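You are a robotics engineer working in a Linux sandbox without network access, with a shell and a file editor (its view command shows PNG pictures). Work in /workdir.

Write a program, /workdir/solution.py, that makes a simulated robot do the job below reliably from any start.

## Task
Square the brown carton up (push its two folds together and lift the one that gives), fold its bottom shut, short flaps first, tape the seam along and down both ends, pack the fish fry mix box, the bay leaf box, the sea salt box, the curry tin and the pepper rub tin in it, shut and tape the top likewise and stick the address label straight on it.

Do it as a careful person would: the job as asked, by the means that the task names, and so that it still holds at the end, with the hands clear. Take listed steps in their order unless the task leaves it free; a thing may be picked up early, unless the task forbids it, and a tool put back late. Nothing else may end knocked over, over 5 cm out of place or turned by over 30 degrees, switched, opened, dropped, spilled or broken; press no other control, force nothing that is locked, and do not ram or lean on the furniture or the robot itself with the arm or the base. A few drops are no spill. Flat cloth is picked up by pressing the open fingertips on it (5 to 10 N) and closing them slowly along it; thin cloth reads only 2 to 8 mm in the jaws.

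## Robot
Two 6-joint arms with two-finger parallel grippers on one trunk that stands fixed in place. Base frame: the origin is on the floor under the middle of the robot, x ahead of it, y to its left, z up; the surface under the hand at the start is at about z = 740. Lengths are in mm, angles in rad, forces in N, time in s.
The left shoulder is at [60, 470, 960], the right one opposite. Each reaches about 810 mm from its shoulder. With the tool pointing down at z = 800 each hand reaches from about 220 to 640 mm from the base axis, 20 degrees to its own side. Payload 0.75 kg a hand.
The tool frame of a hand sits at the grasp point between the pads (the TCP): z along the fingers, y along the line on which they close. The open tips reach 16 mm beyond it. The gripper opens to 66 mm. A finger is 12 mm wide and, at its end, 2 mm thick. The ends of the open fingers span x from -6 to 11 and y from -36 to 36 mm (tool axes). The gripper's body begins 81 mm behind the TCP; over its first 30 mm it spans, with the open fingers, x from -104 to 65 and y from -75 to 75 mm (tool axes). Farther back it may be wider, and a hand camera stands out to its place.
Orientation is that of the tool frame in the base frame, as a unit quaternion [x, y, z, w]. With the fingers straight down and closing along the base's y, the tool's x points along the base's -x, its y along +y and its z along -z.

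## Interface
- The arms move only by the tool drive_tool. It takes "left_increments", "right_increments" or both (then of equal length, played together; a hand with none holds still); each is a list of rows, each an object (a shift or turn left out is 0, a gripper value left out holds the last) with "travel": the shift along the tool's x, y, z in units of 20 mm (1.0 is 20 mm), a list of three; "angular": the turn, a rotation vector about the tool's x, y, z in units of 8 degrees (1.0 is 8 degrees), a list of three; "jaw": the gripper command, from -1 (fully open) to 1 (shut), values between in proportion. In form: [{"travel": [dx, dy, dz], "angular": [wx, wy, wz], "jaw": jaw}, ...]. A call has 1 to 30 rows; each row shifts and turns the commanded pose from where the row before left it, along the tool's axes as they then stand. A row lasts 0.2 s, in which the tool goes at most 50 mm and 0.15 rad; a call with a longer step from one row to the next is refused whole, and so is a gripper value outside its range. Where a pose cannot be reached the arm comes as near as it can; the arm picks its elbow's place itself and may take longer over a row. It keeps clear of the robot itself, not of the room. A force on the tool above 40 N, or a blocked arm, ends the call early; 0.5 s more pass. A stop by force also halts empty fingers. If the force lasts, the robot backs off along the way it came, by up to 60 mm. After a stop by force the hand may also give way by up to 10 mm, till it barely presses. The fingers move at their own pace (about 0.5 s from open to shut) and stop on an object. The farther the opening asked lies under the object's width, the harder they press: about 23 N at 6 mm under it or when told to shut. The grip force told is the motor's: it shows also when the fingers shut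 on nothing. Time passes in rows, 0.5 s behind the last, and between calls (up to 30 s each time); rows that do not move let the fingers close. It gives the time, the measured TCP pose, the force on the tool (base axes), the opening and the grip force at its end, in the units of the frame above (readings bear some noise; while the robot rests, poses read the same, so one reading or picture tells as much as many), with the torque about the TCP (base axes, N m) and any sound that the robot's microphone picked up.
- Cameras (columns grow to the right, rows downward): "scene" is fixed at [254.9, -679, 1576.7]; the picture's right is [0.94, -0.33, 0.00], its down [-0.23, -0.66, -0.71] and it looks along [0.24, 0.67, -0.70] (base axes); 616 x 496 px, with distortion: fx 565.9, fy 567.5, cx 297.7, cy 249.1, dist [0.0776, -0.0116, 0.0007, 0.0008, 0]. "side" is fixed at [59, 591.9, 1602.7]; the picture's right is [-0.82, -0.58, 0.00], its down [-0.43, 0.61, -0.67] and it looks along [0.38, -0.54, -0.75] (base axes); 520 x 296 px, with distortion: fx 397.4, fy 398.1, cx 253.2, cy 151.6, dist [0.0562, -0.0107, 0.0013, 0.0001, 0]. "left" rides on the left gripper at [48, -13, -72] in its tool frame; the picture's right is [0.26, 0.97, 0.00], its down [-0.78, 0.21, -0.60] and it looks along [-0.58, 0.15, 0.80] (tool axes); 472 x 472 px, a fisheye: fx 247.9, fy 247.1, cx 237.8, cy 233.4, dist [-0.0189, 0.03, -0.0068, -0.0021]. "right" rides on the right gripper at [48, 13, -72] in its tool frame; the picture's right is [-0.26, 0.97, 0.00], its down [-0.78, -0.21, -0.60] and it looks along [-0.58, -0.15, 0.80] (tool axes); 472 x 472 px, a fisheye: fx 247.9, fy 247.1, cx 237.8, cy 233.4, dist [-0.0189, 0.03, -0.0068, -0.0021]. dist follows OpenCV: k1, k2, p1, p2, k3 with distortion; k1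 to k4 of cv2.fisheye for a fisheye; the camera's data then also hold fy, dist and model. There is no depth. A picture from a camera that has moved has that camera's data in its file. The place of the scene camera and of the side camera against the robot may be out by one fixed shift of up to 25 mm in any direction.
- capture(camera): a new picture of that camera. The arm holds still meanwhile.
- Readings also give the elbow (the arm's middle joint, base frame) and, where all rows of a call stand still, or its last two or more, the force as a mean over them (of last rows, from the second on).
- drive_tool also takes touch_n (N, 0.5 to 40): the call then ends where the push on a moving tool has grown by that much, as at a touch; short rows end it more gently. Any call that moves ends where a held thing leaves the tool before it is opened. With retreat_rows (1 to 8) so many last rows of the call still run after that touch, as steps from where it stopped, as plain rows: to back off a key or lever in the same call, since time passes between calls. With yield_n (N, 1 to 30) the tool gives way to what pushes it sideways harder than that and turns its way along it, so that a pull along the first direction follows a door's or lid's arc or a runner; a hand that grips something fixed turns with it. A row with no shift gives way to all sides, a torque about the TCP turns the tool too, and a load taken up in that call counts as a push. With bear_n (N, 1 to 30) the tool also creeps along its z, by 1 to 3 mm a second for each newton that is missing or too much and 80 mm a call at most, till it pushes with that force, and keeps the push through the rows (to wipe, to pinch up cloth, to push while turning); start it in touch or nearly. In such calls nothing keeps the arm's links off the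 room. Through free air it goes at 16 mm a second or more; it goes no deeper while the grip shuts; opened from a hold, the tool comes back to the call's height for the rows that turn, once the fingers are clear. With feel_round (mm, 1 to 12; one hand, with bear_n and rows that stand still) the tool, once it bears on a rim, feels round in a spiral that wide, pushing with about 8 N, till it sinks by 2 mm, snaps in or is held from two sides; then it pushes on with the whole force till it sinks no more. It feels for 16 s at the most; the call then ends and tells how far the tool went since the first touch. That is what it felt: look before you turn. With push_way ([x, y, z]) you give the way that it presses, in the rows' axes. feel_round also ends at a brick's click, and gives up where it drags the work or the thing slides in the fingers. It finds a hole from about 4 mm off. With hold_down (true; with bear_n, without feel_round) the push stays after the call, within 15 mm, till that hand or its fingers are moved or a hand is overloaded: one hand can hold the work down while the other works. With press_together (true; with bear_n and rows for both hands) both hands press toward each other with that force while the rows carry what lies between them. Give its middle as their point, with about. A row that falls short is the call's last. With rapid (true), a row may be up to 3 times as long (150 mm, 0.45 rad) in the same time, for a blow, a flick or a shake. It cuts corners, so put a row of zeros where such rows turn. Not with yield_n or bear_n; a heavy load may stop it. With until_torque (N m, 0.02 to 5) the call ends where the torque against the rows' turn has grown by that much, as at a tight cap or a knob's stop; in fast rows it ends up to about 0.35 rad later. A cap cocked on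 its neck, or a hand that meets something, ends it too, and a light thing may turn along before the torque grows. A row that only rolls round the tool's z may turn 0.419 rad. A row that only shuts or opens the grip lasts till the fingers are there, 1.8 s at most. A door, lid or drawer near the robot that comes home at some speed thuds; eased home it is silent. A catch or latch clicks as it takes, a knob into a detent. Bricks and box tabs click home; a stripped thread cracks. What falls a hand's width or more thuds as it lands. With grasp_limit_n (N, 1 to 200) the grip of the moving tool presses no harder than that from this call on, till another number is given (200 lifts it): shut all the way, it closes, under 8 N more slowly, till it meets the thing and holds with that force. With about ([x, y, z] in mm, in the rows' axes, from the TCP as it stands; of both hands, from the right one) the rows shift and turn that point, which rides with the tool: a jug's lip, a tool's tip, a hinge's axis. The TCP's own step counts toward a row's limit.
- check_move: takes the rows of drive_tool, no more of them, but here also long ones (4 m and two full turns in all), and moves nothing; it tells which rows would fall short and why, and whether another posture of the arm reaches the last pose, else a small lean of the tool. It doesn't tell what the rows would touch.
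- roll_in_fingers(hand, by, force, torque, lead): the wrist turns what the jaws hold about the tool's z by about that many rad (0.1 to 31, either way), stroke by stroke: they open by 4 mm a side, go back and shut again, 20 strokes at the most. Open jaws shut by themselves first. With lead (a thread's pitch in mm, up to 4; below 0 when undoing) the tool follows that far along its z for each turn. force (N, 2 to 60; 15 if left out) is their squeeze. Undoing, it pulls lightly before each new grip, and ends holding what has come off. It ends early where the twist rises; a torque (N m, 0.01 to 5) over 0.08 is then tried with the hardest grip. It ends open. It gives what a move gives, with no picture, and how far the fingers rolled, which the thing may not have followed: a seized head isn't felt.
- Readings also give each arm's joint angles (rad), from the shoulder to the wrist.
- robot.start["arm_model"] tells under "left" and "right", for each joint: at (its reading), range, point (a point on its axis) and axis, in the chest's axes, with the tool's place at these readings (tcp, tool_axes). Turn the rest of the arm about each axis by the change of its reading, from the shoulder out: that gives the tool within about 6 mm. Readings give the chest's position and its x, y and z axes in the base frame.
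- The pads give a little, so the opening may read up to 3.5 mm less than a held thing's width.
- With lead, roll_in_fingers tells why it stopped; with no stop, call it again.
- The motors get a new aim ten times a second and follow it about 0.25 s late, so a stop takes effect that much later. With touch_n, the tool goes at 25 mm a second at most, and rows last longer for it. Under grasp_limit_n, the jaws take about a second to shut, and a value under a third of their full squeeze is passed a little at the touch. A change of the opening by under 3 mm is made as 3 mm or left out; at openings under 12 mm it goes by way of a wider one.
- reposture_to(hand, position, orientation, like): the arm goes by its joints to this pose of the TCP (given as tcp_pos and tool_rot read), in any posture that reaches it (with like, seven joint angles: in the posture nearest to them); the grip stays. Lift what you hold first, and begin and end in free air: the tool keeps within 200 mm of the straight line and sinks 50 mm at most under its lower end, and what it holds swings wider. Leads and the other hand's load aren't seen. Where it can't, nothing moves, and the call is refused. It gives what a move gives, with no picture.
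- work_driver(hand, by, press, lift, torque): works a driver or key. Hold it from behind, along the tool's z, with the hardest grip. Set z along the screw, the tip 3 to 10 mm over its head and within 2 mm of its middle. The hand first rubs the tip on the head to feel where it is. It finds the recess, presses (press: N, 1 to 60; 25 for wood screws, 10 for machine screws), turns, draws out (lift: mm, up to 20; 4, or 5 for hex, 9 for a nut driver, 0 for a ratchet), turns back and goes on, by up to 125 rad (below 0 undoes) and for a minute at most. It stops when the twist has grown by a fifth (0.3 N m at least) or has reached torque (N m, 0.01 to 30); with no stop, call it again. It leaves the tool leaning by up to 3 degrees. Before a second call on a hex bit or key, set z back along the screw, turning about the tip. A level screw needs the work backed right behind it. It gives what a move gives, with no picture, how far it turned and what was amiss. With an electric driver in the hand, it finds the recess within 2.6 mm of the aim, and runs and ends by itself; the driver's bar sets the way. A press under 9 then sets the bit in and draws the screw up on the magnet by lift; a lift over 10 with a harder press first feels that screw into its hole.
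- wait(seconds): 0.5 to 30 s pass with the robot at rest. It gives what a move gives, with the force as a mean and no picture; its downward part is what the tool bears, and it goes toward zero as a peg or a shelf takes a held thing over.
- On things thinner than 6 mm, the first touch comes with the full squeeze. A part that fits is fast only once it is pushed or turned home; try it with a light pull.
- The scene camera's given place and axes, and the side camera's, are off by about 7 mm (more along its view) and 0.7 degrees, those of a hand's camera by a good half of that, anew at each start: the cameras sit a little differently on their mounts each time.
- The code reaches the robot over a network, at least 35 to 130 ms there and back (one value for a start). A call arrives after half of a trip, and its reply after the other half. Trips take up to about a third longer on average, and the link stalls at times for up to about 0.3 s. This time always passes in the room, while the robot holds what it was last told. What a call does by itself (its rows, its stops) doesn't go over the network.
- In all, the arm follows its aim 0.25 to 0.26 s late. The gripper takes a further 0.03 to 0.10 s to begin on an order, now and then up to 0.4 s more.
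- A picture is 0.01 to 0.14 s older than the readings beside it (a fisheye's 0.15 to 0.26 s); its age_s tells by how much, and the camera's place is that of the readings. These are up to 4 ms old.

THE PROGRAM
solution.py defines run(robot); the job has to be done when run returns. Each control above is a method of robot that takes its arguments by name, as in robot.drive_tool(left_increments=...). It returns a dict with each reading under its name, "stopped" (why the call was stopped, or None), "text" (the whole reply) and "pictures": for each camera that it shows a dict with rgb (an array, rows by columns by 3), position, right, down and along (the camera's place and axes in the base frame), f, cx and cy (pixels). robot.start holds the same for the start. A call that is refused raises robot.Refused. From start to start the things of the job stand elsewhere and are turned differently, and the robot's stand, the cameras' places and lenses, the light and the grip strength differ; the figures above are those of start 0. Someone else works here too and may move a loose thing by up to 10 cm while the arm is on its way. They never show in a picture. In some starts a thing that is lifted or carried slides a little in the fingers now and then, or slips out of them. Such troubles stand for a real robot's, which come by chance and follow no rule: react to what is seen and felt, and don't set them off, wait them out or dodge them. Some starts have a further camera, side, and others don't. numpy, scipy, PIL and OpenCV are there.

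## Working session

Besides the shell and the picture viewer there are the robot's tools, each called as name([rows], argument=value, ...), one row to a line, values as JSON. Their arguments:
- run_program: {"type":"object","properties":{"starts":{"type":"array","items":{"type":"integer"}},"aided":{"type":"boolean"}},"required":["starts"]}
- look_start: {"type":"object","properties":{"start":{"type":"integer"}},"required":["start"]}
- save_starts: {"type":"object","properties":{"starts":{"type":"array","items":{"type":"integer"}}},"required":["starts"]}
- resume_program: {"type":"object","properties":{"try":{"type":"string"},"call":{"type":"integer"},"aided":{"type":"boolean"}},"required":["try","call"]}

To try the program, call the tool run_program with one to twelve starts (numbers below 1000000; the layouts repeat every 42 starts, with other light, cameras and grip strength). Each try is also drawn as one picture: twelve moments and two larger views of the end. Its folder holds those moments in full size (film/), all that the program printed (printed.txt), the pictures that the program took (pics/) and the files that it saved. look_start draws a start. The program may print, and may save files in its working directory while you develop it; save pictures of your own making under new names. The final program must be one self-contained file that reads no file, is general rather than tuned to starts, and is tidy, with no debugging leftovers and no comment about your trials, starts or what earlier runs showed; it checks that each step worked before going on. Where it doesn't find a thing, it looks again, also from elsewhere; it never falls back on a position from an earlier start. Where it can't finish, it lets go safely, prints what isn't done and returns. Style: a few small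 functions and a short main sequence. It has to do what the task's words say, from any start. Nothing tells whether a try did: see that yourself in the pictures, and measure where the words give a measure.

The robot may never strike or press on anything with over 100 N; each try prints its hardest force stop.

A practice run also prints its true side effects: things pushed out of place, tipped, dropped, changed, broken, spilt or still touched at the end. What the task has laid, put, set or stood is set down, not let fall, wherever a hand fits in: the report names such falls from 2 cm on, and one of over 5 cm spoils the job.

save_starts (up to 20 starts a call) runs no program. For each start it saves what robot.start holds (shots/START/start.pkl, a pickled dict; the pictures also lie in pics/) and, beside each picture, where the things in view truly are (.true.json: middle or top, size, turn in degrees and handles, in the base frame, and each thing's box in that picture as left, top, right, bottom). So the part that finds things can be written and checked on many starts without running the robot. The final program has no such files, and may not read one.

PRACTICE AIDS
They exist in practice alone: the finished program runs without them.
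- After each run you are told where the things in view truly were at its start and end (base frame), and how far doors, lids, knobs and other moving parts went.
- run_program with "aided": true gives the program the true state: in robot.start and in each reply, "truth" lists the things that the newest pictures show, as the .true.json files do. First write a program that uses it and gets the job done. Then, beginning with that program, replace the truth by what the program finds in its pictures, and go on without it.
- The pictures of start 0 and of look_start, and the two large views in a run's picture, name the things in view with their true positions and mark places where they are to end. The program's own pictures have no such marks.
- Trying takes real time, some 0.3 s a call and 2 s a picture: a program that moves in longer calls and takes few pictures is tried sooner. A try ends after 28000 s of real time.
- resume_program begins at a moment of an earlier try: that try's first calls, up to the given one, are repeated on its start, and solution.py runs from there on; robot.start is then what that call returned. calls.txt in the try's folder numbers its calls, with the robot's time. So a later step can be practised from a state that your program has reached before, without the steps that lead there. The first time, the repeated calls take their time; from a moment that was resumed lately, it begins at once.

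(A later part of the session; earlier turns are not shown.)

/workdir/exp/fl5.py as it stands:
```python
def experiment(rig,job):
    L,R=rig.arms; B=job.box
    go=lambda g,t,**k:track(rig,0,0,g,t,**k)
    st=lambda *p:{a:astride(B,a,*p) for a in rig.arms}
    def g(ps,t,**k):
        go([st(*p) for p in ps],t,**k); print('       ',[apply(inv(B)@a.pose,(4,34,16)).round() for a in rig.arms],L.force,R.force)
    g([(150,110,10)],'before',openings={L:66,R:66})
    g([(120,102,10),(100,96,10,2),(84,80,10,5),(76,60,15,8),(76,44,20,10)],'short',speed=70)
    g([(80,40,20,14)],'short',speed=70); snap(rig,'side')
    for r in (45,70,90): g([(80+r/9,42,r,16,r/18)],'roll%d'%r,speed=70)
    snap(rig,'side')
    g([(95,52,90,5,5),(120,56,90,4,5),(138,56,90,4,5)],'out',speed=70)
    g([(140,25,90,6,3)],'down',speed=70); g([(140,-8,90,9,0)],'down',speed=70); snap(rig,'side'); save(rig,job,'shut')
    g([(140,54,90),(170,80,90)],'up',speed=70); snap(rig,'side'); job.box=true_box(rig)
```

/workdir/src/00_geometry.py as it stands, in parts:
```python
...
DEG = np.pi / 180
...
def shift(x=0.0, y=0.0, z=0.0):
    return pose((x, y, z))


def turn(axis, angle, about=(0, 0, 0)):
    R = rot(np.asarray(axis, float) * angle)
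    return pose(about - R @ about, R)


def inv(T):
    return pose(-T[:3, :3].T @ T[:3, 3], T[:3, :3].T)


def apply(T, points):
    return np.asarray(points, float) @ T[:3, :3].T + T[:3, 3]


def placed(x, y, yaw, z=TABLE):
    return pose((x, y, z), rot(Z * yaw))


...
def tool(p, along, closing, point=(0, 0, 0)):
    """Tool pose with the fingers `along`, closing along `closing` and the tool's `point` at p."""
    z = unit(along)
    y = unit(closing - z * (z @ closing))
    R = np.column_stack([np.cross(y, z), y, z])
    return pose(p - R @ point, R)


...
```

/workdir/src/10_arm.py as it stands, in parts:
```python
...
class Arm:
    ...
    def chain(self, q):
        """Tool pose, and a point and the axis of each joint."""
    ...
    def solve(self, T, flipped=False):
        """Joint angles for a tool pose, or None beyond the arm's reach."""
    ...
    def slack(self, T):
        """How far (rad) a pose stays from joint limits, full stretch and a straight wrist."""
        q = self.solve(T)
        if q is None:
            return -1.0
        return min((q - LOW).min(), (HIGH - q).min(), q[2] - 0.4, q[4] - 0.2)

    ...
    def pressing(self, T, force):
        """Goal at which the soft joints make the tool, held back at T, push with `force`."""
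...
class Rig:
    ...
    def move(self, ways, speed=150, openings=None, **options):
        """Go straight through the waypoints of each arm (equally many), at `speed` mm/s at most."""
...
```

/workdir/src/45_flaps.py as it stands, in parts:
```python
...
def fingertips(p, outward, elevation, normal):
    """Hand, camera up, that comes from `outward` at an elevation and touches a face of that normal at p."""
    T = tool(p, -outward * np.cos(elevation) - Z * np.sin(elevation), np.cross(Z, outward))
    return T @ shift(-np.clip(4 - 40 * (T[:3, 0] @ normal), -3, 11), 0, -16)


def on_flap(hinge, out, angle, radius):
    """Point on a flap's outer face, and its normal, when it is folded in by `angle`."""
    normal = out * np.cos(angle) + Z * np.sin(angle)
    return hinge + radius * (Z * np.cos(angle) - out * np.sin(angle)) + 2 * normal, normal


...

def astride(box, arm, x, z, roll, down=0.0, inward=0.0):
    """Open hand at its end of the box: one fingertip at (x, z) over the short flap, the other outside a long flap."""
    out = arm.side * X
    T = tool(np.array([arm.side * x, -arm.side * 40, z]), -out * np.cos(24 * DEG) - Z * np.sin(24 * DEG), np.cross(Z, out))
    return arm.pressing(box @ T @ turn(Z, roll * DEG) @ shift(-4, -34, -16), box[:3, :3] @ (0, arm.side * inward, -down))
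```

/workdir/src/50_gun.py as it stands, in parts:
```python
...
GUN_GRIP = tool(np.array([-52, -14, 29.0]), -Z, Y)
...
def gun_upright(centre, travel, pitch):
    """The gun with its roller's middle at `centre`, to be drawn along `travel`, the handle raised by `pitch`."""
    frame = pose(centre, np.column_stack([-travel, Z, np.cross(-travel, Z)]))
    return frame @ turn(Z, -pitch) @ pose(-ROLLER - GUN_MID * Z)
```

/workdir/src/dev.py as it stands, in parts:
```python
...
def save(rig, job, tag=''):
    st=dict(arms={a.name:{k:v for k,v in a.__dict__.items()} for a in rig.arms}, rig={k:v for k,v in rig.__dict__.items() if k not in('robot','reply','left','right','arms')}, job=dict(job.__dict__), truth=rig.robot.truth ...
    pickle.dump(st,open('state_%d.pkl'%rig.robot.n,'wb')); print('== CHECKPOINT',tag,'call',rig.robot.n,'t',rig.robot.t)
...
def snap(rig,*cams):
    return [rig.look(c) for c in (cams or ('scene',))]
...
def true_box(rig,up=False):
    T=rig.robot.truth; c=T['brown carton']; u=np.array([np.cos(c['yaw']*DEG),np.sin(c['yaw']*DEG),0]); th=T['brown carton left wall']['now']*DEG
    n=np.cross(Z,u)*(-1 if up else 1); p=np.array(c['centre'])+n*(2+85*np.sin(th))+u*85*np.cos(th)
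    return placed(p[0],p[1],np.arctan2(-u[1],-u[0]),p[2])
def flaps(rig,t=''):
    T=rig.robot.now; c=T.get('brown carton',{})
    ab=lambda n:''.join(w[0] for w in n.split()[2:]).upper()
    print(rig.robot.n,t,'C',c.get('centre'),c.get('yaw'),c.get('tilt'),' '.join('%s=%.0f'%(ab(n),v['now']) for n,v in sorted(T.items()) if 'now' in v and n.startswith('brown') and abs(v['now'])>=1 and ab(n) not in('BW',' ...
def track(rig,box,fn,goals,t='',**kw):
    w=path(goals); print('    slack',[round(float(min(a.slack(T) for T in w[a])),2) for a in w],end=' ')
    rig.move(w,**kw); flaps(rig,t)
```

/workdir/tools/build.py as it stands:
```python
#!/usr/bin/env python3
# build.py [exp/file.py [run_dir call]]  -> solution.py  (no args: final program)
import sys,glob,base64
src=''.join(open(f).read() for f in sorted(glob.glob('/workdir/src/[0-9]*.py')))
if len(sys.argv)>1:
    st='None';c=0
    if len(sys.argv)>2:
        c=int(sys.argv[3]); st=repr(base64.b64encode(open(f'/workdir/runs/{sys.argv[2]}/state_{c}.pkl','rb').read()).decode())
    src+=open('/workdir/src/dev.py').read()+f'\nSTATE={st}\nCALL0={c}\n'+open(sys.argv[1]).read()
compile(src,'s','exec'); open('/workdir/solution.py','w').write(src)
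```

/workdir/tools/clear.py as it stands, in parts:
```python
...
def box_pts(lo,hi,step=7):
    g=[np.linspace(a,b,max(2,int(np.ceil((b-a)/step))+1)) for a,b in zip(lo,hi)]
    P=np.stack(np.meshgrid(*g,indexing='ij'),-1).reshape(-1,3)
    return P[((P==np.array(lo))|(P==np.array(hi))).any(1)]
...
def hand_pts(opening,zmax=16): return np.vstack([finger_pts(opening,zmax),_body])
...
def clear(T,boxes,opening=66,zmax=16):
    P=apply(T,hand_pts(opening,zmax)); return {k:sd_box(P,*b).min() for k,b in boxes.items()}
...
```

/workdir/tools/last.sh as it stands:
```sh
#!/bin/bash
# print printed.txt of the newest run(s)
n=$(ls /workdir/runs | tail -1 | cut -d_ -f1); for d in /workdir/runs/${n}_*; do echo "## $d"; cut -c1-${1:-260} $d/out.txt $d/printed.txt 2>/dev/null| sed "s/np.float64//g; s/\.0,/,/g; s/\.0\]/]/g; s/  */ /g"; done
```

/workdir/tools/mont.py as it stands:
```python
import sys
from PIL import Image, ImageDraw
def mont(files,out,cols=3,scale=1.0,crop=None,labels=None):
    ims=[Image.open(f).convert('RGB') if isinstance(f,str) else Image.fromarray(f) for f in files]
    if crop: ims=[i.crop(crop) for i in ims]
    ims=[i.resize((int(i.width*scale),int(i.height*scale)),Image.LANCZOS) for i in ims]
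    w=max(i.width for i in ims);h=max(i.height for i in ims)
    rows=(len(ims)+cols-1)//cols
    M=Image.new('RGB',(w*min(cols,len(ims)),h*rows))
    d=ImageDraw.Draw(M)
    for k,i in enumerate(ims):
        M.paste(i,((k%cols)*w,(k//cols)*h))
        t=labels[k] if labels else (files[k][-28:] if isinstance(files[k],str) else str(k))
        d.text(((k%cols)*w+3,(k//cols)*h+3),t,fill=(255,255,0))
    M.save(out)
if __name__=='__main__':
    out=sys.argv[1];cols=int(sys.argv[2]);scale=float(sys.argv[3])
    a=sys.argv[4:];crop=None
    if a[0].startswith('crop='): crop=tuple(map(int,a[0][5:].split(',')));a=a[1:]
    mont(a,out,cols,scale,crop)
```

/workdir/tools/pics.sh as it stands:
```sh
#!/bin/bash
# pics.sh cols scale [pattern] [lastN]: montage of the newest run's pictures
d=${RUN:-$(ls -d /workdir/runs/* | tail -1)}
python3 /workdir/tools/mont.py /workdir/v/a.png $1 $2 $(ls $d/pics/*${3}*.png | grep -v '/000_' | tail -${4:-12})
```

resume_program(try="043_start27", call=73, aided=true)

```text
start 27: the program ran to its end; ended at 123 s after 11 calls; force stops 1, the hardest at 40 N; side effects: parcel back bottom is still touched; picture: runs/044_start27/film.png
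truly, at the start (base frame, mm): brown carton middle [395.0, -45.0, 742.0], turned -90.0 degrees; fish fry mix box middle [375.0, 275.0, 772.0], turned 135.0 degrees; brown carton inside top [350.0, -45.0, 828.0], turned -90.0 degrees; bay leaf box middle [482.0, 306.0, 767.0], turned 135.0 degrees; sea salt box middle [483.0, 446.0, 769.0], turned 135.0 degrees; curry tin middle [412.0, 383.0, 772.0], turned 132.0 degrees; pepper rub tin middle [554.0, 368.0, 772.0], turned 132.0 degrees; address label middle [639.0, -430.0, 815.0], turned -90.0 degrees; brown carton front bottom flap middle [301.0, -45.0, 742.0], turned to 0.0 degrees (shut 90.0, open 0.0); brown carton left bottom flap middle [305.0, -10.0, 749.0], turned to 0.0 degrees (shut 90.0, open 0.0); brown carton left wall middle [395.0, -10.0, 749.0], turned to 2.0 degrees (shut 90.0, open 0.0); brown carton back bottom flap middle [301.0, -215.0, 752.0], turned to 0.0 degrees (shut 90.0, open 0.0); brown carton back wall middle [395.0, -215.0, 752.0], turned to 178.0 degrees (shut 90.0, open 0.0); seasoning board middle [445.0, 339.0, 746.0], turned 132.0 degrees; brown carton left top flap middle [485.0, -10.0, 749.0], turned to 0.0 degrees (shut 90.0, open 0.0); brown carton front top flap middle [489.0, -45.0, 742.0], turned to 0.0 degrees (shut 90.0, open 0.0)
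truly, at the end (base frame, mm): brown carton middle [324.0, -204.0, 876.0], turned -51.0 degrees; fish fry mix box middle [375.0, 275.0, 772.0], turned 135.0 degrees; brown carton inside top [391.0, -148.0, 921.0], turned -51.0 degrees; bay leaf box middle [482.0, 306.0, 767.0], turned 135.0 degrees; sea salt box middle [483.0, 446.0, 769.0], turned 135.0 degrees; curry tin middle [412.0, 383.0, 772.0], turned 132.0 degrees; pepper rub tin middle [554.0, 368.0, 772.0], turned 132.0 degrees; address label middle [639.0, -430.0, 815.0], turned -90.0 degrees; brown carton back bottom flap middle [437.0, -111.0, 960.0], turned to 40.9 degrees (shut 90.0, open 0.0); brown carton front bottom flap middle [346.0, -186.0, 960.0], turned to 39.4 degrees (shut 90.0, open 0.0); brown carton left bottom flap middle [342.0, -88.0, 926.0], turned to 86.4 degrees (shut 90.0, open 0.0); brown carton right bottom flap middle [442.0, -209.0, 926.0], turned to 86.6 degrees (shut 90.0, open 0.0); brown carton back wall middle [459.0, -93.0, 876.0], turned to 90.1 degrees (shut 90.0, open 0.0); brown carton left wall middle [314.0, -54.0, 876.0], turned to 89.9 degrees (shut 90.0, open 0.0); brown carton right wall middle [469.0, -243.0, 876.0], turned to 89.9 degrees (shut 90.0, open 0.0); brown carton back top flap middle [459.0, -93.0, 783.0], turned to 0.3 degrees (shut 90.0, open 0.0)
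truly, parts that move: brown carton front bottom flap turns from 90 (shut) to 0 (open) degrees: 0 at the start, -2.1 to 78.7 on the way, 39.4 at the end; brown carton left bottom flap turns from 90 (shut) to 0 (open) degrees: 0 at the start, 0 to 90.4 on the way, 86.4 at the end; brown carton left wall turns from 90 (shut) to 0 (open) degrees: 2 at the start, 2 to 89.9 on the way, 89.9 at the end; brown carton back bottom flap turns from 90 (shut) to 0 (open) degrees: 0 at the start, -1.4 to 74.6 on the way, 40.9 at the end; brown carton back wall turns from 90 (shut) to 0 (open) degrees: 178 at the start, 90.1 to 178 on the way, 90.1 at the end; brown carton left top flap turns from 90 (shut) to 0 (open) degrees: 0 at the start, 0 to 0 on the way, 0 at the end; brown carton front top flap turns from 90 (shut) to 0 (open) degrees: 0 at the start, -2.7 to 1.1 on the way, 0.6 at the end; brown carton right bottom flap turns from 90 (shut) to 0 (open) degrees: 40 at the start, 40 to 90.8 on the way, 86.6 at the end
```

```bash
cd /workdir; tools/last.sh; tools/pics.sh 2 1.2 side 2
```

```text
## /workdir/runs/044_start27
 slack [0.31, 0.9] 76 at C [321, -182, 876] -63.0 90 BBF=22 FBF=24 FTF=1 LBF=84 LW=90 RBF=84
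 [ 1.8 -1.8 3.6] [1.8 0.4 3.1] [array([ -1., -84., 137.]), array([ -3., 82., 121.])]
 slack [0.17, 0.82] 77 long 30 C [339, -187, 876] -57.0 90 BBF=28 FBF=28 FTF=-3 LBF=84 LW=90 RBF=84
 [13.7 2.9 6.5] [-13. -11.6 7.6] [array([ -2., -81., 120.]), array([ -9., 51., 114.])]
 slack [0.09, 0.77] 78 long 45 C [327, -199, 876] -53.0 90 BBF=52 BTF=1 FBF=53 LBF=88 LW=90 RBF=88
 [ 7.7 -4.2 4.9] [-11. -5.4 3.3] [array([ -5., -33., 102.]), array([-1., 39., 98.])]
 slack [-0.02, 0.73] [79] left hand out of reach, approached as far as the arm can: row 2 (row 2: joint 6 at its end (1 is at the shoulder); short by 9.0 mm and 0.035 rad)
79 long 60 C [327, -199, 876] -53.0 90 BBF=58 FBF=68 LBF=88 LW=90 RBF=88
 [ 7.2 -3.7 4.4] [-9.2 -4.5 4.5] [array([ -4., -30., 95.]), array([-1., 29., 84.])]
 slack [-0.04, 0.71] [80] left hand out of reach, approached as far as the arm can: row 3 (row 3: joint 6 at its end (1 is at the shoulder); short by 11.0 mm and 0.017 rad)
80 long 90 C [326, -200, 876] -53.0 90 BBF=72 FBF=79 LBF=89 LW=90 RBF=89
 [3.3 1.1 7.1] [-7.5 -3.9 5.2] [array([ -3., -18., 83.]), array([-1., 25., 71.])]
 slack [-0.02, 0.71] [82] left hand out of reach, approached as far as the arm can: row 1 (row 1: joint 6 at its end (1 is at the shoulder); short by 4.0 mm and 0.035 rad)
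82 back C [326, -200, 876] -53.0 90 BBF=75 FBF=78 LBF=89 LW=90 RBF=89
 [ 0.5 -1.1 6.4] [-7.5 -3.8 3. ] [array([ -3., -16., 79.]), array([ 2., 22., 74.])]
84 C [324, -204, 876] -51.0 90 BBF=41 FBF=39 LBF=86 LW=90 RBF=87
== CHECKPOINT end call 84 t 122.5
```

View /workdir/v/a.png

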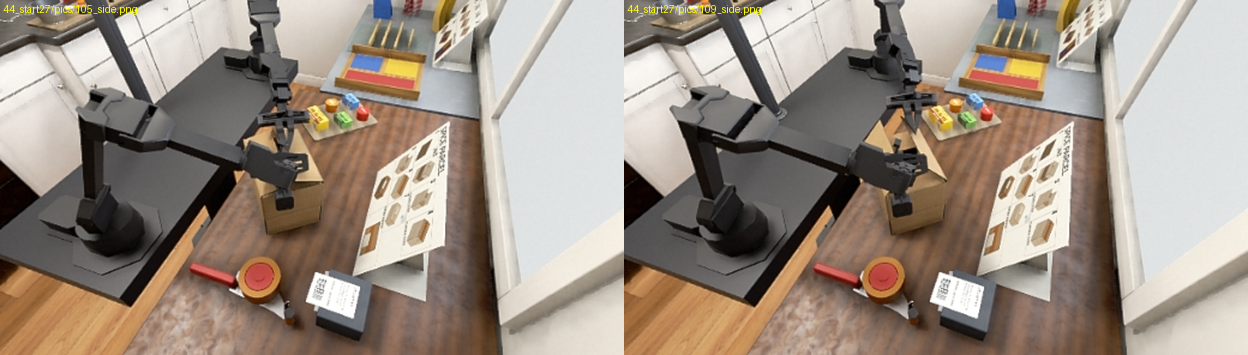

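```bash
cd /workdir
cat > /tmp/a.py <<'E'
exec(open('tools/lib.py').read()); exec(open('tools/clear.py').read())
def arm_pts(a,T):
    q=a.solve(T); _,P,_=a.chain(q)
    return np.vstack([np.linspace(P[1],P[2],15),np.linspace(P[2],P[3],15),np.linspace(P[3],apply(T,(0,0,-100)),6)])
from scipy.spatial import cKDTree
GP=np.vstack([box_pts((-153,-30,15),(-35,0,43),12),box_pts((-35,-45,0),(90,63,58),12),box_pts((90,-60,0),(153,0,58),12)])
def gun_path(B):
    tr=B[:3,0]
    return [gun_upright(apply(B,(x,0,z)),tr,p*DEG) for x,z,p in((-170,-10,92),(-136,-10,92),(-136,60,88),(-60,64,80),(60,64,60),(130,62,40),(136,-15,35),(136,-15,60))]
for zc in(875.5,792.5):
  for az in(120,135,150,165,180):
    row=[]
    for x,y in((380,-100),(380,-30),(380,40),(470,-100),(470,-30),(470,40)):
        B=placed(x,y,az*DEG,zc); G=gun_path(B); s=[AR.slack(g@GUN_GRIP) for g in G]
        side=B@fingertips(np.array([0,-62,52.5]),-Y,55*DEG,Z); sl=AL.slack(side)
        top=B@fingertips(np.array([70,0,52.5]),X,70*DEG,Z); st=AL.slack(top)
        c=-1;keep=0
        if min(s)>-1 and sl>-1:
            Lp=cKDTree(arm_pts(AL,side)); Lh=cKDTree(apply(side,hand_pts(0)))
            Rp=np.vstack([np.vstack([apply(g,GP),apply(g@GUN_GRIP,hand_pts(24))]) for g in G[3:]])
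            c=min(Lp.query(Rp)[0].min()-35,Lh.query(Rp)[0].min()+30); keep=np.maximum(Rp[:,0]-165,Rp[:,2]-845).min()
        row.append('R%5.2f@%d L%5.2f %5.2f c%3.0f k%3.0f'%(min(s),np.argmin(s),sl,st,c,keep))
    print(zc,az,' | '.join(row))
E
python3 /tmp/a.py
```

```text
875.5 120 R-0.07@2 L-1.00 -0.07 c -1 k  0 | R-0.03@0 L-1.00 -0.02 c -1 k  0 | R-1.00@5 L-0.05  0.11 c -1 k  0 | R 0.19@1 L-1.00  0.04 c -1 k  0 | R-0.09@1 L-1.00  0.15 c -1 k  0 | R-1.00@5 L-1.00  0.28 c -1 k  0
875.5 135 R 0.10@3 L-1.00  0.30 c -1 k  0 | R 0.09@3 L 0.06  0.25 c 52 k 59 | R 0.10@1 L 0.50  0.16 c 52 k 59 | R 0.27@3 L-1.00  0.12 c -1 k  0 | R 0.17@3 L-1.00  0.06 c -1 k  0 | R-0.00@3 L-1.00 -0.05 c -1 k  0
875.5 150 R 0.17@4 L 0.08  0.53 c 52 k 41 | R 0.30@4 L 0.53  0.62 c 52 k 41 | R 0.20@3 L 0.69  0.57 c 52 k 41 | R 0.06@7 L-1.00  0.04 c -1 k  0 | R-0.03@4 L-1.00  0.42 c -1 k  0 | R 0.10@4 L 0.27  0.35 c 52 k 70
875.5 165 R-0.03@7 L 0.51  0.26 c 52 k 34 | R-0.05@7 L 0.70  0.69 c 52 k 34 | R 0.02@7 L 0.84  0.84 c 52 k 34 | R 0.03@6 L-1.00 -1.00 c -1 k  0 | R-0.05@6 L 0.40  0.52 c 52 k 73 | R-1.00@0 L 0.58  0.70 c -1 k  0
875.5 180 R 0.21@6 L 0.66 -1.00 c 52 k 34 | R 0.14@6 L 0.64  0.56 c 52 k 34 | R-1.00@0 L 0.64  0.81 c -1 k  0 | R-1.00@0 L 0.36 -1.00 c -1 k  0 | R-1.00@0 L 0.60  0.21 c -1 k  0 | R-1.00@0 L 0.74  0.66 c -1 k  0
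792.5 120 R-0.08@2 L-1.00 -0.07 c -1 k  0 | R-0.04@0 L-1.00 -0.01 c -1 k  0 | R-1.00@5 L 0.19  0.14 c -1 k  0 | R 0.12@2 L-1.00  0.06 c -1 k  0 | R-0.09@1 L-1.00  0.17 c -1 k  0 | R-1.00@5 L-1.00  0.32 c -1 k  0
792.5 135 R 0.03@3 L-1.00  0.33 c -1 k  0 | R 0.03@3 L 0.21  0.29 c 52 k-13 | R 0.03@2 L 0.42  0.20 c 52 k-13 | R 0.29@3 L-1.00  0.14 c -1 k  0 | R 0.08@3 L-1.00  0.07 c -1 k  0 | R-0.04@3 L-1.00 -0.05 c -1 k  0
792.5 150 R 0.08@4 L 0.22  0.46 c 52 k-13 | R 0.21@4 L 0.44  0.63 c 52 k-13 | R 0.26@3 L 0.58  0.49 c 52 k-13 | R 0.03@7 L-1.00  0.27 c -1 k  0 | R-0.05@4 L-1.00  0.47 c -1 k  0 | R 0.02@4 L 0.28  0.40 c 52 k -5
792.5 165 R-0.04@7 L 0.43  0.34 c 52 k-13 | R-0.06@7 L 0.59  0.60 c 52 k-13 | R-0.00@7 L 0.70  0.62 c 52 k-13 | R 0.02@6 L-1.00 -1.00 c -1 k  0 | R-0.06@6 L 0.33  0.46 c 52 k -5 | R-1.00@0 L 0.48  0.66 c -1 k  0
792.5 180 R 0.18@6 L 0.51 -0.04 c 52 k-10 | R 0.11@6 L 0.46  0.49 c 52 k-10 | R-1.00@0 L 0.46  0.70 c -1 k  0 | R-1.00@0 L 0.32 -1.00 c -1 k  0 | R-1.00@0 L 0.50  0.32 c -1 k  0 | R-1.00@0 L 0.62  0.57 c -1 k  0
```

```bash
cd /workdir; cat >> src/45_flaps.py <<'E'


def on_roof(box, arm, x, angle, force):
    """Open hand whose one fingertip pushes its long flap; when that is shut, the other rests on the second flap."""
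    p, normal = on_flap(-87 * arm.side * Y + 50.5 * Z, -arm.side * Y, angle * DEG, np.interp(angle, [45, 90], [68, 54]))
    roll = np.interp(angle, [60, 90], [25, 0]) * DEG
    T = tool(p + x * X, -arm.side * X - Z, arm.side * Y) @ turn(Z, -roll) @ shift(3, 33, -16)
    return arm.pressing(box @ T, -force * box[:3, :3] @ normal)
E
cat > exp/fl7.py <<'E'
def experiment(rig,job):
    L,R=rig.arms; B=job.box
    go=lambda g,t,**k:track(rig,0,0,g,t,**k)
    st=lambda *p:{a:astride(B,a,*p) for a in rig.arms}
    def g(ps,t,**k):
        go([st(*p) for p in ps],t,**k); print('       ',[apply(inv(B)@a.pose,(4,34,16)).round() for a in rig.arms],L.force,R.force)
    g([(150,110,10)],'before',openings={L:66,R:66})
    g([(120,102,10),(100,96,10,2),(84,80,10,5),(78,62,15,7),(78,50,20,8)],'short',speed=70)
    g([(78+r/9,50,r,10,r/18) for r in (45,70,90,105)],'roll',speed=90)
    g([(88,52,75,6),(88,56,45,0),(90,66,30,0)],'back',speed=120); g([(150,80,20)],'out'); g([(150,170,0)],'up')
    B=job.box=true_box(rig); save(rig,job,'begun')
    rf=lambda f,F:{a:on_roof(B,a,x,f,F) for a,x in((L,50),(R,10))}
    def h(ps,t,**k):
        go([rf(*p) for p in ps],t,**k); print('       ',[apply(inv(B)@a.pose,(-3,-33,16)).round() for a in rig.arms],L.force,R.force)
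    rig.move({a:shift(z=50)@T for a,T in rf(12,0).items()}); h([(12,0)],'at')
    h([(25,2),(35,5),(45,6)],'45',speed=60); h([(60,6),(75,7)],'75',speed=60); h([(90,14)],'90',speed=60); snap(rig,'side')
    rig.move({R:shift(z=80,y=-60)@R.goal}); flaps(rig); print(L.force); job.box=true_box(rig); snap(rig,'side')
E
python3 tools/build.py exp/fl7.py 042_start27 59
```

```text
(no output)
```

resume_program(try="042_start27", call=59, aided=true)

```text
start 27: the program ran to its end; ended at 116 s after 14 calls; force stops 0; side effects: parcel back is still touched; parcel left bottom is still touched; parcel back bottom is still touched; picture: runs/045_start27/film.png
truly, at the start (base frame, mm): brown carton middle [395.0, -45.0, 742.0], turned -90.0 degrees; fish fry mix box middle [375.0, 275.0, 772.0], turned 135.0 degrees; brown carton inside top [350.0, -45.0, 828.0], turned -90.0 degrees; bay leaf box middle [482.0, 306.0, 767.0], turned 135.0 degrees; sea salt box middle [483.0, 446.0, 769.0], turned 135.0 degrees; curry tin middle [412.0, 383.0, 772.0], turned 132.0 degrees; pepper rub tin middle [554.0, 368.0, 772.0], turned 132.0 degrees; address label middle [639.0, -430.0, 815.0], turned -90.0 degrees; brown carton front bottom flap middle [301.0, -45.0, 742.0], turned to 0.0 degrees (shut 90.0, open 0.0); brown carton left bottom flap middle [305.0, -10.0, 749.0], turned to 0.0 degrees (shut 90.0, open 0.0); brown carton left wall middle [395.0, -10.0, 749.0], turned to 2.0 degrees (shut 90.0, open 0.0); brown carton back bottom flap middle [301.0, -215.0, 752.0], turned to 0.0 degrees (shut 90.0, open 0.0); brown carton back wall middle [395.0, -215.0, 752.0], turned to 178.0 degrees (shut 90.0, open 0.0); seasoning board middle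 [445.0, 339.0, 746.0], turned 132.0 degrees; brown carton left top flap middle [485.0, -10.0, 749.0], turned to 0.0 degrees (shut 90.0, open 0.0); brown carton front top flap middle [489.0, -45.0, 742.0], turned to 0.0 degrees (shut 90.0, open 0.0)
truly, at the end (base frame, mm): brown carton middle [292.0, -137.0, 876.0], turned -83.0 degrees; fish fry mix box middle [375.0, 275.0, 772.0], turned 135.0 degrees; brown carton inside top [378.0, -127.0, 921.0], turned -83.0 degrees; bay leaf box middle [482.0, 306.0, 767.0], turned 135.0 degrees; sea salt box middle [483.0, 446.0, 769.0], turned 135.0 degrees; curry tin middle [412.0, 383.0, 772.0], turned 132.0 degrees; pepper rub tin middle [554.0, 368.0, 772.0], turned 132.0 degrees; address label middle [639.0, -430.0, 815.0], turned -90.0 degrees; brown carton right bottom flap middle [388.0, -207.0, 935.0], turned to 73.8 degrees (shut 90.0, open 0.0); brown carton left bottom flap middle [368.0, -48.0, 911.0], turned to 106.1 degrees (shut 90.0, open 0.0); brown carton back bottom flap middle [460.0, -118.0, 970.0], turned to 6.8 degrees (shut 90.0, open 0.0); brown carton left wall middle [364.0, -6.0, 876.0], turned to 89.5 degrees (shut 90.0, open 0.0); brown carton back wall middle [464.0, -118.0, 876.0], turned to 90.5 degrees (shut 90.0, open 0.0); brown carton front bottom flap middle [291.0, -137.0, 970.0], turned to -1.0 degrees (shut 90.0, open 0.0); brown carton right wall middle [393.0, -248.0, 876.0], turned to 89.5 degrees (shut 90.0, open 0.0); brown carton left top flap middle [364.0, -7.0, 786.0], turned to 0.0 degrees (shut 90.0, open 0.0)
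truly, parts that move: brown carton front bottom flap turns from 90 (shut) to 0 (open) degrees: 0 at the start, -2.2 to 20 on the way, -1 at the end; brown carton left bottom flap turns from 90 (shut) to 0 (open) degrees: 0 at the start, 0 to 106.1 on the way, 106.1 at the end; brown carton left wall turns from 90 (shut) to 0 (open) degrees: 2 at the start, 2 to 90.1 on the way, 89.5 at the end; brown carton back bottom flap turns from 90 (shut) to 0 (open) degrees: 0 at the start, -1.4 to 20 on the way, 6.8 at the end; brown carton back wall turns from 90 (shut) to 0 (open) degrees: 178 at the start, 89.9 to 178 on the way, 90.5 at the end; brown carton left top flap turns from 90 (shut) to 0 (open) degrees: 0 at the start, 0 to 0 on the way, 0 at the end; brown carton front top flap turns from 90 (shut) to 0 (open) degrees: 0 at the start, 0 to 0.1 on the way, 0.1 at the end; brown carton right bottom flap turns from 90 (shut) to 0 (open) degrees: 40 at the start, 40 to 90.3 on the way, 73.8 at the end
```

```bash
cd /workdir; tools/last.sh; tools/pics.sh 2 1.2 side 2
```

```text
## /workdir/runs/045_start27
 slack [0.41, 0.66] 60 before C [315, -126, 876] -74.0 90 BBF=-1 FBF=-2 LBF=46 LW=85 RBF=40
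 [array([151., -40., 117.]), array([-149., 38., 107.])] [ 1. -1.8 3.1] [ 7.2 0.4 -1.5]
 slack [0.31, 0.74] 61 short C [320, -134, 876] -75.0 90 BBF=-1 FBF=-1 LBF=89 LW=88 RBF=90
 [array([ 80., -50., 57.]), array([-85., 34., 53.])] [-4.3 8.1 18.8] [ 3. -5.1 14.9]
 slack [0.26, 0.27] 62 roll C [316, -136, 876] -76.0 90 BBF=20 FBF=20 LBF=90 LW=89 RBF=90
 [array([ 80., -23., 51.]), array([-91., 35., 48.])] [ 3.7 -1. 18.1] [-4. 2.1 12.4]
 slack [0.28, 0.82] 63 back C [321, -107, 876] -89.0 90 BBF=8 FBF=-2 LBF=68 LW=89 RBF=76
 [array([ 89., -38., 72.]), array([-88., 40., 64.])] [ 1.6 -1.5 1.4] [ 7.7 2.1 -1.7]
 slack [0.41, 0.7] 64 out C [320, -107, 876] -89.0 90 BBF=8 FBF=-2 LBF=68 LW=89 RBF=76
 [array([149., -40., 75.]), array([-146., 43., 76.])] [ 5.9 -5. -2.5] [-4.1 0.1 -2.4]
 slack [0.42, 0.57] 65 up C [320, -107, 876] -89.0 90 BBF=8 FBF=-2 LBF=68 LW=89 RBF=76
 [array([151., -37., 158.]), array([-148., 43., 163.])] [-0.1 -0.7 -5.2] [-1.1 0.7 -4. ]
== CHECKPOINT begun call 65 t 104.8
 slack [0.36, 0.7] 67 at C [320, -107, 876] -89.0 90 BBF=8 FBF=-2 LBF=68 LW=89 RBF=76
 [array([ 52., -79., 104.]), array([ 11., 74., 120.])] [-0.1 -0.4 -3.6] [1.3 0.9 3.1]
 slack [0.4, 0.71] 68 45 C [298, -115, 876] -87.0 90 BBF=8 FBF=-1 LBF=68 LW=89 RBF=76
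 [array([ 67., -60., 72.]), array([14., 59., 85.])] [19.5 -9.2 0.4] [-17.7 -5.5 -1.2]
 slack [0.47, 0.67] 69 75 C [299, -112, 877] -87.0 90 BBF=9 FBF=-1 LBF=73 LW=90 RBF=76
 [array([ 70., -68., 63.]), array([23., 57., 64.])] [ 22.7 -13.5 10.6] [-11.3 -1.1 15. ]
 slack [0.53, 0.65] 70 90 C [304, -124, 877] -85.0 90 BBF=9 BTF=4 FBF=-1 LBF=106 LW=90 RBF=74
 [array([ 70., -65., 36.]), array([32., 48., 70.])] [ 9.6 -1.5 17.6] [-3.8 9.5 34.1]
72 C [292, -137, 876] -83.0 90 BBF=7 FBF=-1 LBF=106 LW=90 RBF=74
[ 3.3 0. 16.7]
== CHECKPOINT end call 73 t 115.5
```

View /workdir/v/a.png

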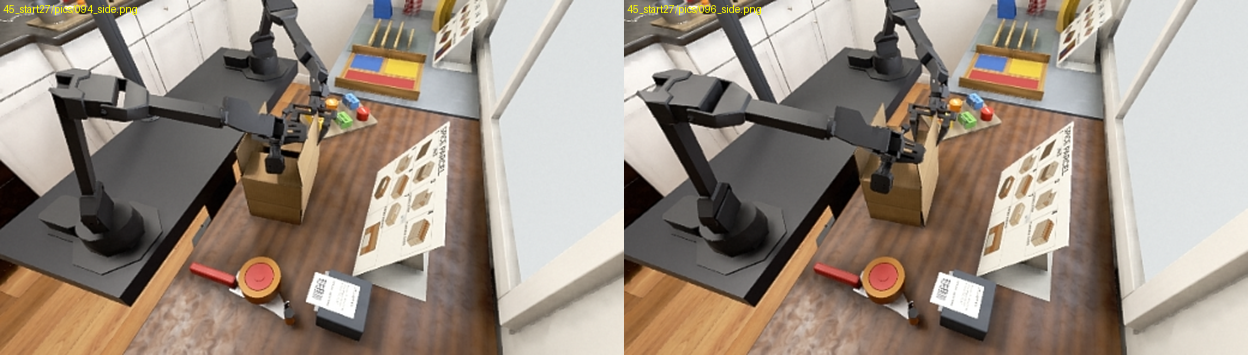

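```bash
cd /workdir; python3 - <<'E'
s=open('src/45_flaps.py').read()
a=s.index('def astride'); b=s.index('def on_roof')
s=s[:a]+'''def astride(box, arm, x, y, z, roll, opening, down=0.0):
    """Open hand at its end of the box: one fingertip at (x, y, z) on the short flap, the other outside a long flap."""
    out, slope = arm.side * X, 24 * DEG
    T = tool(np.array([arm.side * x, -arm.side * y, z]), -out * np.cos(slope) - Z * np.sin(slope), np.cross(Z, out))
    return arm.pressing(box @ T @ turn(Z, roll * DEG) @ shift(-4, -1 - opening / 2, -16), -down * Z)


'''+s[b:]
open('src/45_flaps.py','w').write(s)
s=open('exp/fl7.py').read()
a=s.index("    g([(150,110"); b=s.index("    B=job.box=true_box")
s=s[:a]+'''    g([(150,42,110,10,66)],'before',openings={L:66,R:66})
    g([(120,42,102,10,66),(100,40,96,10,66,2),(86,38,80,15,66,5),(82,35,62,20,66,7),(82,35,50,25,66,8)],'short',speed=70)
    g([(82,35,50,45,66,10)],'roll',speed=90)
    g([(82,35,50,50,50,10),(84,35,50,75,50,11),(86,35,49,100,50,12)],'roll',speed=90,openings={L:50,R:50}); snap(rig,'side')
    g([(86,35,52,100,66,6),(88,25,62,100,66)],'back',speed=70,openings={L:66,R:66}); g([(160,20,75,90,66)],'out'); g([(150,40,170,0,66)],'up')
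'''+s[b:]
s=s.replace("(4,34,16)","(4,1+a.opening/2,16)")
open('exp/fl7.py','w').write(s)
E
python3 tools/build.py exp/fl7.py 042_start27 59
```

```text
(no output)
```

resume_program(try="042_start27", call=59, aided=true)

```text
start 27: the program ran to its end; ended at 116 s after 16 calls; force stops 1, the hardest at 48 N; side effects: none; picture: runs/046_start27/film.png
truly, at the start (base frame, mm): brown carton middle [395.0, -45.0, 742.0], turned -90.0 degrees; fish fry mix box middle [375.0, 275.0, 772.0], turned 135.0 degrees; brown carton inside top [350.0, -45.0, 828.0], turned -90.0 degrees; bay leaf box middle [482.0, 306.0, 767.0], turned 135.0 degrees; sea salt box middle [483.0, 446.0, 769.0], turned 135.0 degrees; curry tin middle [412.0, 383.0, 772.0], turned 132.0 degrees; pepper rub tin middle [554.0, 368.0, 772.0], turned 132.0 degrees; address label middle [639.0, -430.0, 815.0], turned -90.0 degrees; brown carton front bottom flap middle [301.0, -45.0, 742.0], turned to 0.0 degrees (shut 90.0, open 0.0); brown carton left bottom flap middle [305.0, -10.0, 749.0], turned to 0.0 degrees (shut 90.0, open 0.0); brown carton left wall middle [395.0, -10.0, 749.0], turned to 2.0 degrees (shut 90.0, open 0.0); brown carton back bottom flap middle [301.0, -215.0, 752.0], turned to 0.0 degrees (shut 90.0, open 0.0); brown carton back wall middle [395.0, -215.0, 752.0], turned to 178.0 degrees (shut 90.0, open 0.0); seasoning board middle [445.0, 339.0, 746.0], turned 132.0 degrees; brown carton left top flap middle [485.0, -10.0, 749.0], turned to 0.0 degrees (shut 90.0, open 0.0); brown carton front top flap middle [489.0, -45.0, 742.0], turned to 0.0 degrees (shut 90.0, open 0.0)
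truly, at the end (base frame, mm): brown carton middle [336.0, -134.0, 876.0], turned -73.0 degrees; fish fry mix box middle [375.0, 275.0, 772.0], turned 135.0 degrees; brown carton inside top [419.0, -109.0, 921.0], turned -73.0 degrees; bay leaf box middle [482.0, 306.0, 767.0], turned 135.0 degrees; sea salt box middle [483.0, 446.0, 769.0], turned 135.0 degrees; curry tin middle [412.0, 383.0, 772.0], turned 132.0 degrees; pepper rub tin middle [554.0, 368.0, 772.0], turned 132.0 degrees; address label middle [639.0, -430.0, 815.0], turned -90.0 degrees; brown carton left bottom flap middle [396.0, -34.0, 928.0], turned to 84.1 degrees (shut 90.0, open 0.0); brown carton back bottom flap middle [484.0, -89.0, 966.0], turned to 25.0 degrees (shut 90.0, open 0.0); brown carton front bottom flap middle [353.0, -129.0, 966.0], turned to 24.6 degrees (shut 90.0, open 0.0); brown carton back wall middle [502.0, -84.0, 876.0], turned to 90.1 degrees (shut 90.0, open 0.0); brown carton left wall middle [383.0, 8.0, 876.0], turned to 89.9 degrees (shut 90.0, open 0.0); brown carton right bottom flap middle [442.0, -185.0, 928.0], turned to 84.2 degrees (shut 90.0, open 0.0); brown carton left top flap middle [383.0, 8.0, 787.0], turned to 0.0 degrees (shut 90.0, open 0.0); brown carton back top flap middle [500.0, -84.0, 783.0], turned to 2.0 degrees (shut 90.0, open 0.0)
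truly, parts that move: brown carton front bottom flap turns from 90 (shut) to 0 (open) degrees: 0 at the start, -5.5 to 55.2 on the way, 24.6 at the end; brown carton left bottom flap turns from 90 (shut) to 0 (open) degrees: 0 at the start, 0 to 90.7 on the way, 84.1 at the end; brown carton left wall turns from 90 (shut) to 0 (open) degrees: 2 at the start, 2 to 90 on the way, 89.9 at the end; brown carton back bottom flap turns from 90 (shut) to 0 (open) degrees: 0 at the start, -6 to 58.2 on the way, 25 at the end; brown carton back wall turns from 90 (shut) to 0 (open) degrees: 178 at the start, 90 to 178 on the way, 90.1 at the end; brown carton left top flap turns from 90 (shut) to 0 (open) degrees: 0 at the start, 0 to 0 on the way, 0 at the end; brown carton front top flap turns from 90 (shut) to 0 (open) degrees: 0 at the start, 0 to 1.4 on the way, 1.4 at the end; brown carton right bottom flap turns from 90 (shut) to 0 (open) degrees: 40 at the start, 40 to 90.8 on the way, 84.2 at the end
```

```bash
cd /workdir; tools/last.sh; tools/pics.sh 3 0.9 side 3
```

```text
## /workdir/runs/046_start27
 slack [0.41, 0.66] 60 before C [315, -126, 876] -74.0 90 BBF=-1 FBF=-2 LBF=46 LW=85 RBF=40
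 [array([151., -43., 116.]), array([-149., 40., 107.])] [ 0.8 -1.6 3.3] [ 7.3 0.4 -1.6]
 slack [0.31, 0.74] 61 short C [323, -131, 876] -74.0 90 BBF=-6 FBF=-6 LBF=72 LW=86 RBF=74
 [array([ 84., -49., 65.]), array([-88., 29., 62.])] [-5.8 9.8 21.4] [-4.5 -7.9 21.3]
 slack [0.29, 0.89] 62 roll C [326, -132, 876] -75.0 90 BBF=6 FBF=9 LBF=86 LW=88 RBF=87
 [array([ 84., -48., 57.]), array([-90., 28., 54.])] [-3.8 9.3 22.1] [-0.5 -4.3 16.8]
 slack [0.24, 0.37] 63 roll C [327, -132, 876] -75.0 90 BBF=58 FBF=55 LBF=91 LW=89 RBF=91
 [array([ 85., -46., 51.]), array([-87., 34., 48.])] [ 3.1 -3.8 18.7] [-2.5 -2.3 19.8]
 slack [0.23, 0.3] 65 back C [319, -137, 876] -75.0 90 BBF=25 FBF=24 LBF=84 LW=90 RBF=84
 [array([ 88., -27., 56.]), array([-86., 28., 60.])] [ 6.2 -6.1 -2.9] [-8. -2.4 -0.6]
 slack [0.32, 0.49] 66 out C [319, -137, 876] -75.0 90 BBF=25 FBF=24 LBF=84 LW=90 RBF=84
 [array([158., -20., 69.]), array([-158., 24., 74.])] [ 6. -6.1 -3.1] [-8. 0.5 0.3]
 slack [0.42, 0.57] 67 up C [319, -137, 876] -75.0 90 BBF=25 FBF=24 LBF=84 LW=90 RBF=84
 [array([152., -38., 161.]), array([-148., 38., 167.])] [-1.2 0.2 -5.4] [ 8.2 1.3 -0.6]
== CHECKPOINT begun call 67 t 105.9
 [68] left hand out of reach, approached as far as the arm can: row 6 (row 6: joint 6 at its end (1 is at the shoulder); short by 5.0 mm and 0.017 rad)
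 slack [0.12, 0.94] 69 at C [319, -137, 876] -75.0 90 BBF=25 FBF=24 LBF=84 LW=90 RBF=84
 [array([ 47., -75., 124.]), array([ 9., 71., 123.])] [0.2 0.4 2.8] [1.2 0.2 3.5]
 slack [0.09, 0.91] 70 45 C [332, -132, 876] -74.0 90 BBF=27 BTF=6 FBF=28 LBF=84 LW=90 RBF=84
 [array([ 58., -80., 93.]), array([17., 51., 98.])] [18.8 -4.2 6.7] [-20.6 -13.6 6.8]
 slack [0.11, 0.83] 71 75 C [334, -129, 876] -74.0 90 BBF=41 BTF=7 FBF=46 LBF=87 LW=90 RBF=87
 [array([ 64., -89., 68.]), array([30., 51., 72.])] [17.9 -1.9 12.8] [-10.2 -5.6 20.7]
 slack [0.36, 0.78] [72] STOPPED stopped in row 5 (right hand): the force on the tool passed its limit at 48
72 90 C [334, -125, 876] -76.0 90 BBF=31 BTF=7 FBF=40 LBF=87 LW=90 RBF=86
 [array([ 63., -96., 69.]), array([34., 51., 75.])] [-2.2 2.7 -1.2] [0.9 0.4 3.7]
74 C [336, -134, 876] -73.0 90 BBF=25 BTF=2 FBF=25 LBF=84 LW=90 RBF=84
[-2.3 2.6 -0.7]
== CHECKPOINT end call 75 t 116.3
```

View /workdir/v/a.png

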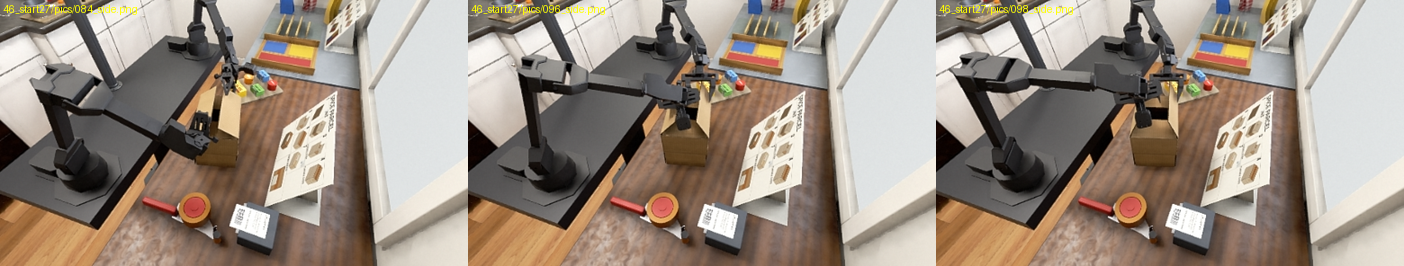

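```bash
cd /workdir; python3 - <<'E'
s=open('src/45_flaps.py').read()
b=s.index('def on_roof')
s=s[:b]+'''def on_roof(box, arm, x, angle, force):
    """Open hand whose one fingertip pushes its long flap; when that is shut, the other rests on the second flap."""
    p, normal = on_flap(-87 * arm.side * Y + 50.5 * Z, -arm.side * Y, angle * DEG, np.interp(angle, [45, 90], [66, 54]))
    T = tool(p + x * X, -arm.side * X - 1.2 * Z, arm.side * Y, (-3, -33, 16))
    return arm.pressing(box @ T, -force * box[:3, :3] @ normal)


def on_short(box, arm, x, y, z, down=0.0):
    return arm.pressing(box @ fingertips(np.array([arm.side * x, -arm.side * y, z]), arm.side * X, 35 * DEG, Z), -down * Z)
'''
open('src/45_flaps.py','w').write(s)
E
cat > exp/fl8.py <<'E'
def experiment(rig,job):
    L,R=rig.arms; B=job.box
    def go(g,t,**k):
        track(rig,0,0,g,t,**k); print('       ',[apply(inv(B)@a.pose,(4,s*(1+a.opening/2),16)).round() for a,s in((L,-1),(R,1))],L.force,R.force)
    both=lambda x,y,z,r,d=0:{L:on_short(B,L,x,20,z-5,d),R:astride(B,R,x,y,z,r,66,d)}
    rr=lambda *ps:[{R:astride(B,R,*p)} for p in ps]
    go([both(150,42,110,10)],'before',openings={L:0,R:66})
    go([both(*p) for p in((120,42,102,10),(100,40,96,10,2),(86,40,80,10,5),(80,38,62,15,7),(80,38,50,20,9))],'short',speed=70)
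    go(rr((82,35,50,45,66,10)),'roll',speed=90)
    go(rr((82,35,50,50,50,10),(84,35,50,75,50,11),(86,35,49,100,50,12)),'roll',speed=90,openings={R:50})
    go(rr((88,38,54,100,50,5),(115,40,56,100,50,4),(142,42,56,100,50,4)),'out',speed=70); snap(rig,'side')
    go(rr((142,42,30,100,50,6),(140,42,4,100,50,14)),'down',speed=70); snap(rig,'side')
    go([{L:on_short(B,L,85,20,60)},{L:on_short(B,L,150,30,90)},{L:on_short(B,L,150,50,160)}],'left off')
    go([{L:shift(z=45)@on_roof(B,L,70,-12,0)},{L:on_roof(B,L,70,-12,0)}],'at',openings={L:66})
    go([{L:on_roof(B,L,70,f,F)} for f,F in((0,2),(15,4),(30,5),(45,6))],'45',speed=80)
    go([{L:on_roof(B,L,70,f,F)} for f,F in((60,6),(75,7),(90,18))],'90',speed=80)
    go(rr((150,42,40,100,50,0),(190,42,100,90,50)),'right off'); job.box=true_box(rig); snap(rig,'side')
E
python3 tools/build.py exp/fl8.py 042_start27 59
```

```text
(no output)
```

resume_program(try="042_start27", call=59, aided=true)

```text
start 27: the program ran to its end; ended at 114 s after 14 calls; force stops 1, the hardest at 40 N; side effects: parcel back bottom is still touched; parcel front bottom is still touched; picture: runs/047_start27/film.png
truly, at the start (base frame, mm): brown carton middle [395.0, -45.0, 742.0], turned -90.0 degrees; fish fry mix box middle [375.0, 275.0, 772.0], turned 135.0 degrees; brown carton inside top [350.0, -45.0, 828.0], turned -90.0 degrees; bay leaf box middle [482.0, 306.0, 767.0], turned 135.0 degrees; sea salt box middle [483.0, 446.0, 769.0], turned 135.0 degrees; curry tin middle [412.0, 383.0, 772.0], turned 132.0 degrees; pepper rub tin middle [554.0, 368.0, 772.0], turned 132.0 degrees; address label middle [639.0, -430.0, 815.0], turned -90.0 degrees; brown carton front bottom flap middle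 [301.0, -45.0, 742.0], turned to 0.0 degrees (shut 90.0, open 0.0); brown carton left bottom flap middle [305.0, -10.0, 749.0], turned to 0.0 degrees (shut 90.0, open 0.0); brown carton left wall middle [395.0, -10.0, 749.0], turned to 2.0 degrees (shut 90.0, open 0.0); brown carton back bottom flap middle [301.0, -215.0, 752.0], turned to 0.0 degrees (shut 90.0, open 0.0); brown carton back wall middle [395.0, -215.0, 752.0], turned to 178.0 degrees (shut 90.0, open 0.0); seasoning board middle [445.0, 339.0, 746.0], turned 132.0 degrees; brown carton left top flap middle [485.0, -10.0, 749.0], turned to 0.0 degrees (shut 90.0, open 0.0); brown carton front top flap middle [489.0, -45.0, 742.0], turned to 0.0 degrees (shut 90.0, open 0.0)
truly, at the end (base frame, mm): brown carton middle [321.0, -139.0, 876.0], turned -71.0 degrees; fish fry mix box middle [375.0, 275.0, 772.0], turned 135.0 degrees; brown carton inside top [403.0, -110.0, 921.0], turned -71.0 degrees; bay leaf box middle [482.0, 306.0, 767.0], turned 135.0 degrees; sea salt box middle [483.0, 446.0, 769.0], turned 135.0 degrees; curry tin middle [412.0, 383.0, 772.0], turned 132.0 degrees; pepper rub tin middle [554.0, 368.0, 772.0], turned 132.0 degrees; address label middle [639.0, -430.0, 815.0], turned -90.0 degrees; brown carton left bottom flap middle [377.0, -40.0, 923.0], turned to 89.6 degrees (shut 90.0, open 0.0); brown carton left wall middle [364.0, 2.0, 876.0], turned to 87.7 degrees (shut 90.0, open 0.0); brown carton front bottom flap middle [362.0, -125.0, 930.0], turned to 85.9 degrees (shut 90.0, open 0.0); brown carton back bottom flap middle [446.0, -102.0, 930.0], turned to 85.7 degrees (shut 90.0, open 0.0); brown carton back wall middle [487.0, -88.0, 876.0], turned to 92.3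 degrees (shut 90.0, open 0.0); brown carton right bottom flap middle [431.0, -187.0, 923.0], turned to 89.6 degrees (shut 90.0, open 0.0); brown carton left top flap middle [364.0, 2.0, 787.0], turned to 0.0 degrees (shut 90.0, open 0.0); brown carton right wall middle [444.0, -229.0, 876.0], turned to 87.7 degrees (shut 90.0, open 0.0)
truly, parts that move: brown carton front bottom flap turns from 90 (shut) to 0 (open) degrees: 0 at the start, -2.1 to 90.3 on the way, 85.9 at the end; brown carton left bottom flap turns from 90 (shut) to 0 (open) degrees: 0 at the start, 0 to 106.7 on the way, 89.6 at the end; brown carton left wall turns from 90 (shut) to 0 (open) degrees: 2 at the start, 2 to 87.8 on the way, 87.7 at the end; brown carton back bottom flap turns from 90 (shut) to 0 (open) degrees: 0 at the start, -1.5 to 90 on the way, 85.7 at the end; brown carton back wall turns from 90 (shut) to 0 (open) degrees: 178 at the start, 92.2 to 178 on the way, 92.3 at the end; brown carton left top flap turns from 90 (shut) to 0 (open) degrees: 0 at the start, 0 to 0 on the way, 0 at the end; brown carton front top flap turns from 90 (shut) to 0 (open) degrees: 0 at the start, 0 to 0 on the way, 0 at the end; brown carton right bottom flap turns from 90 (shut) to 0 (open) degrees: 40 at the start, 40 to 90.3 on the way, 89.6 at the end
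```

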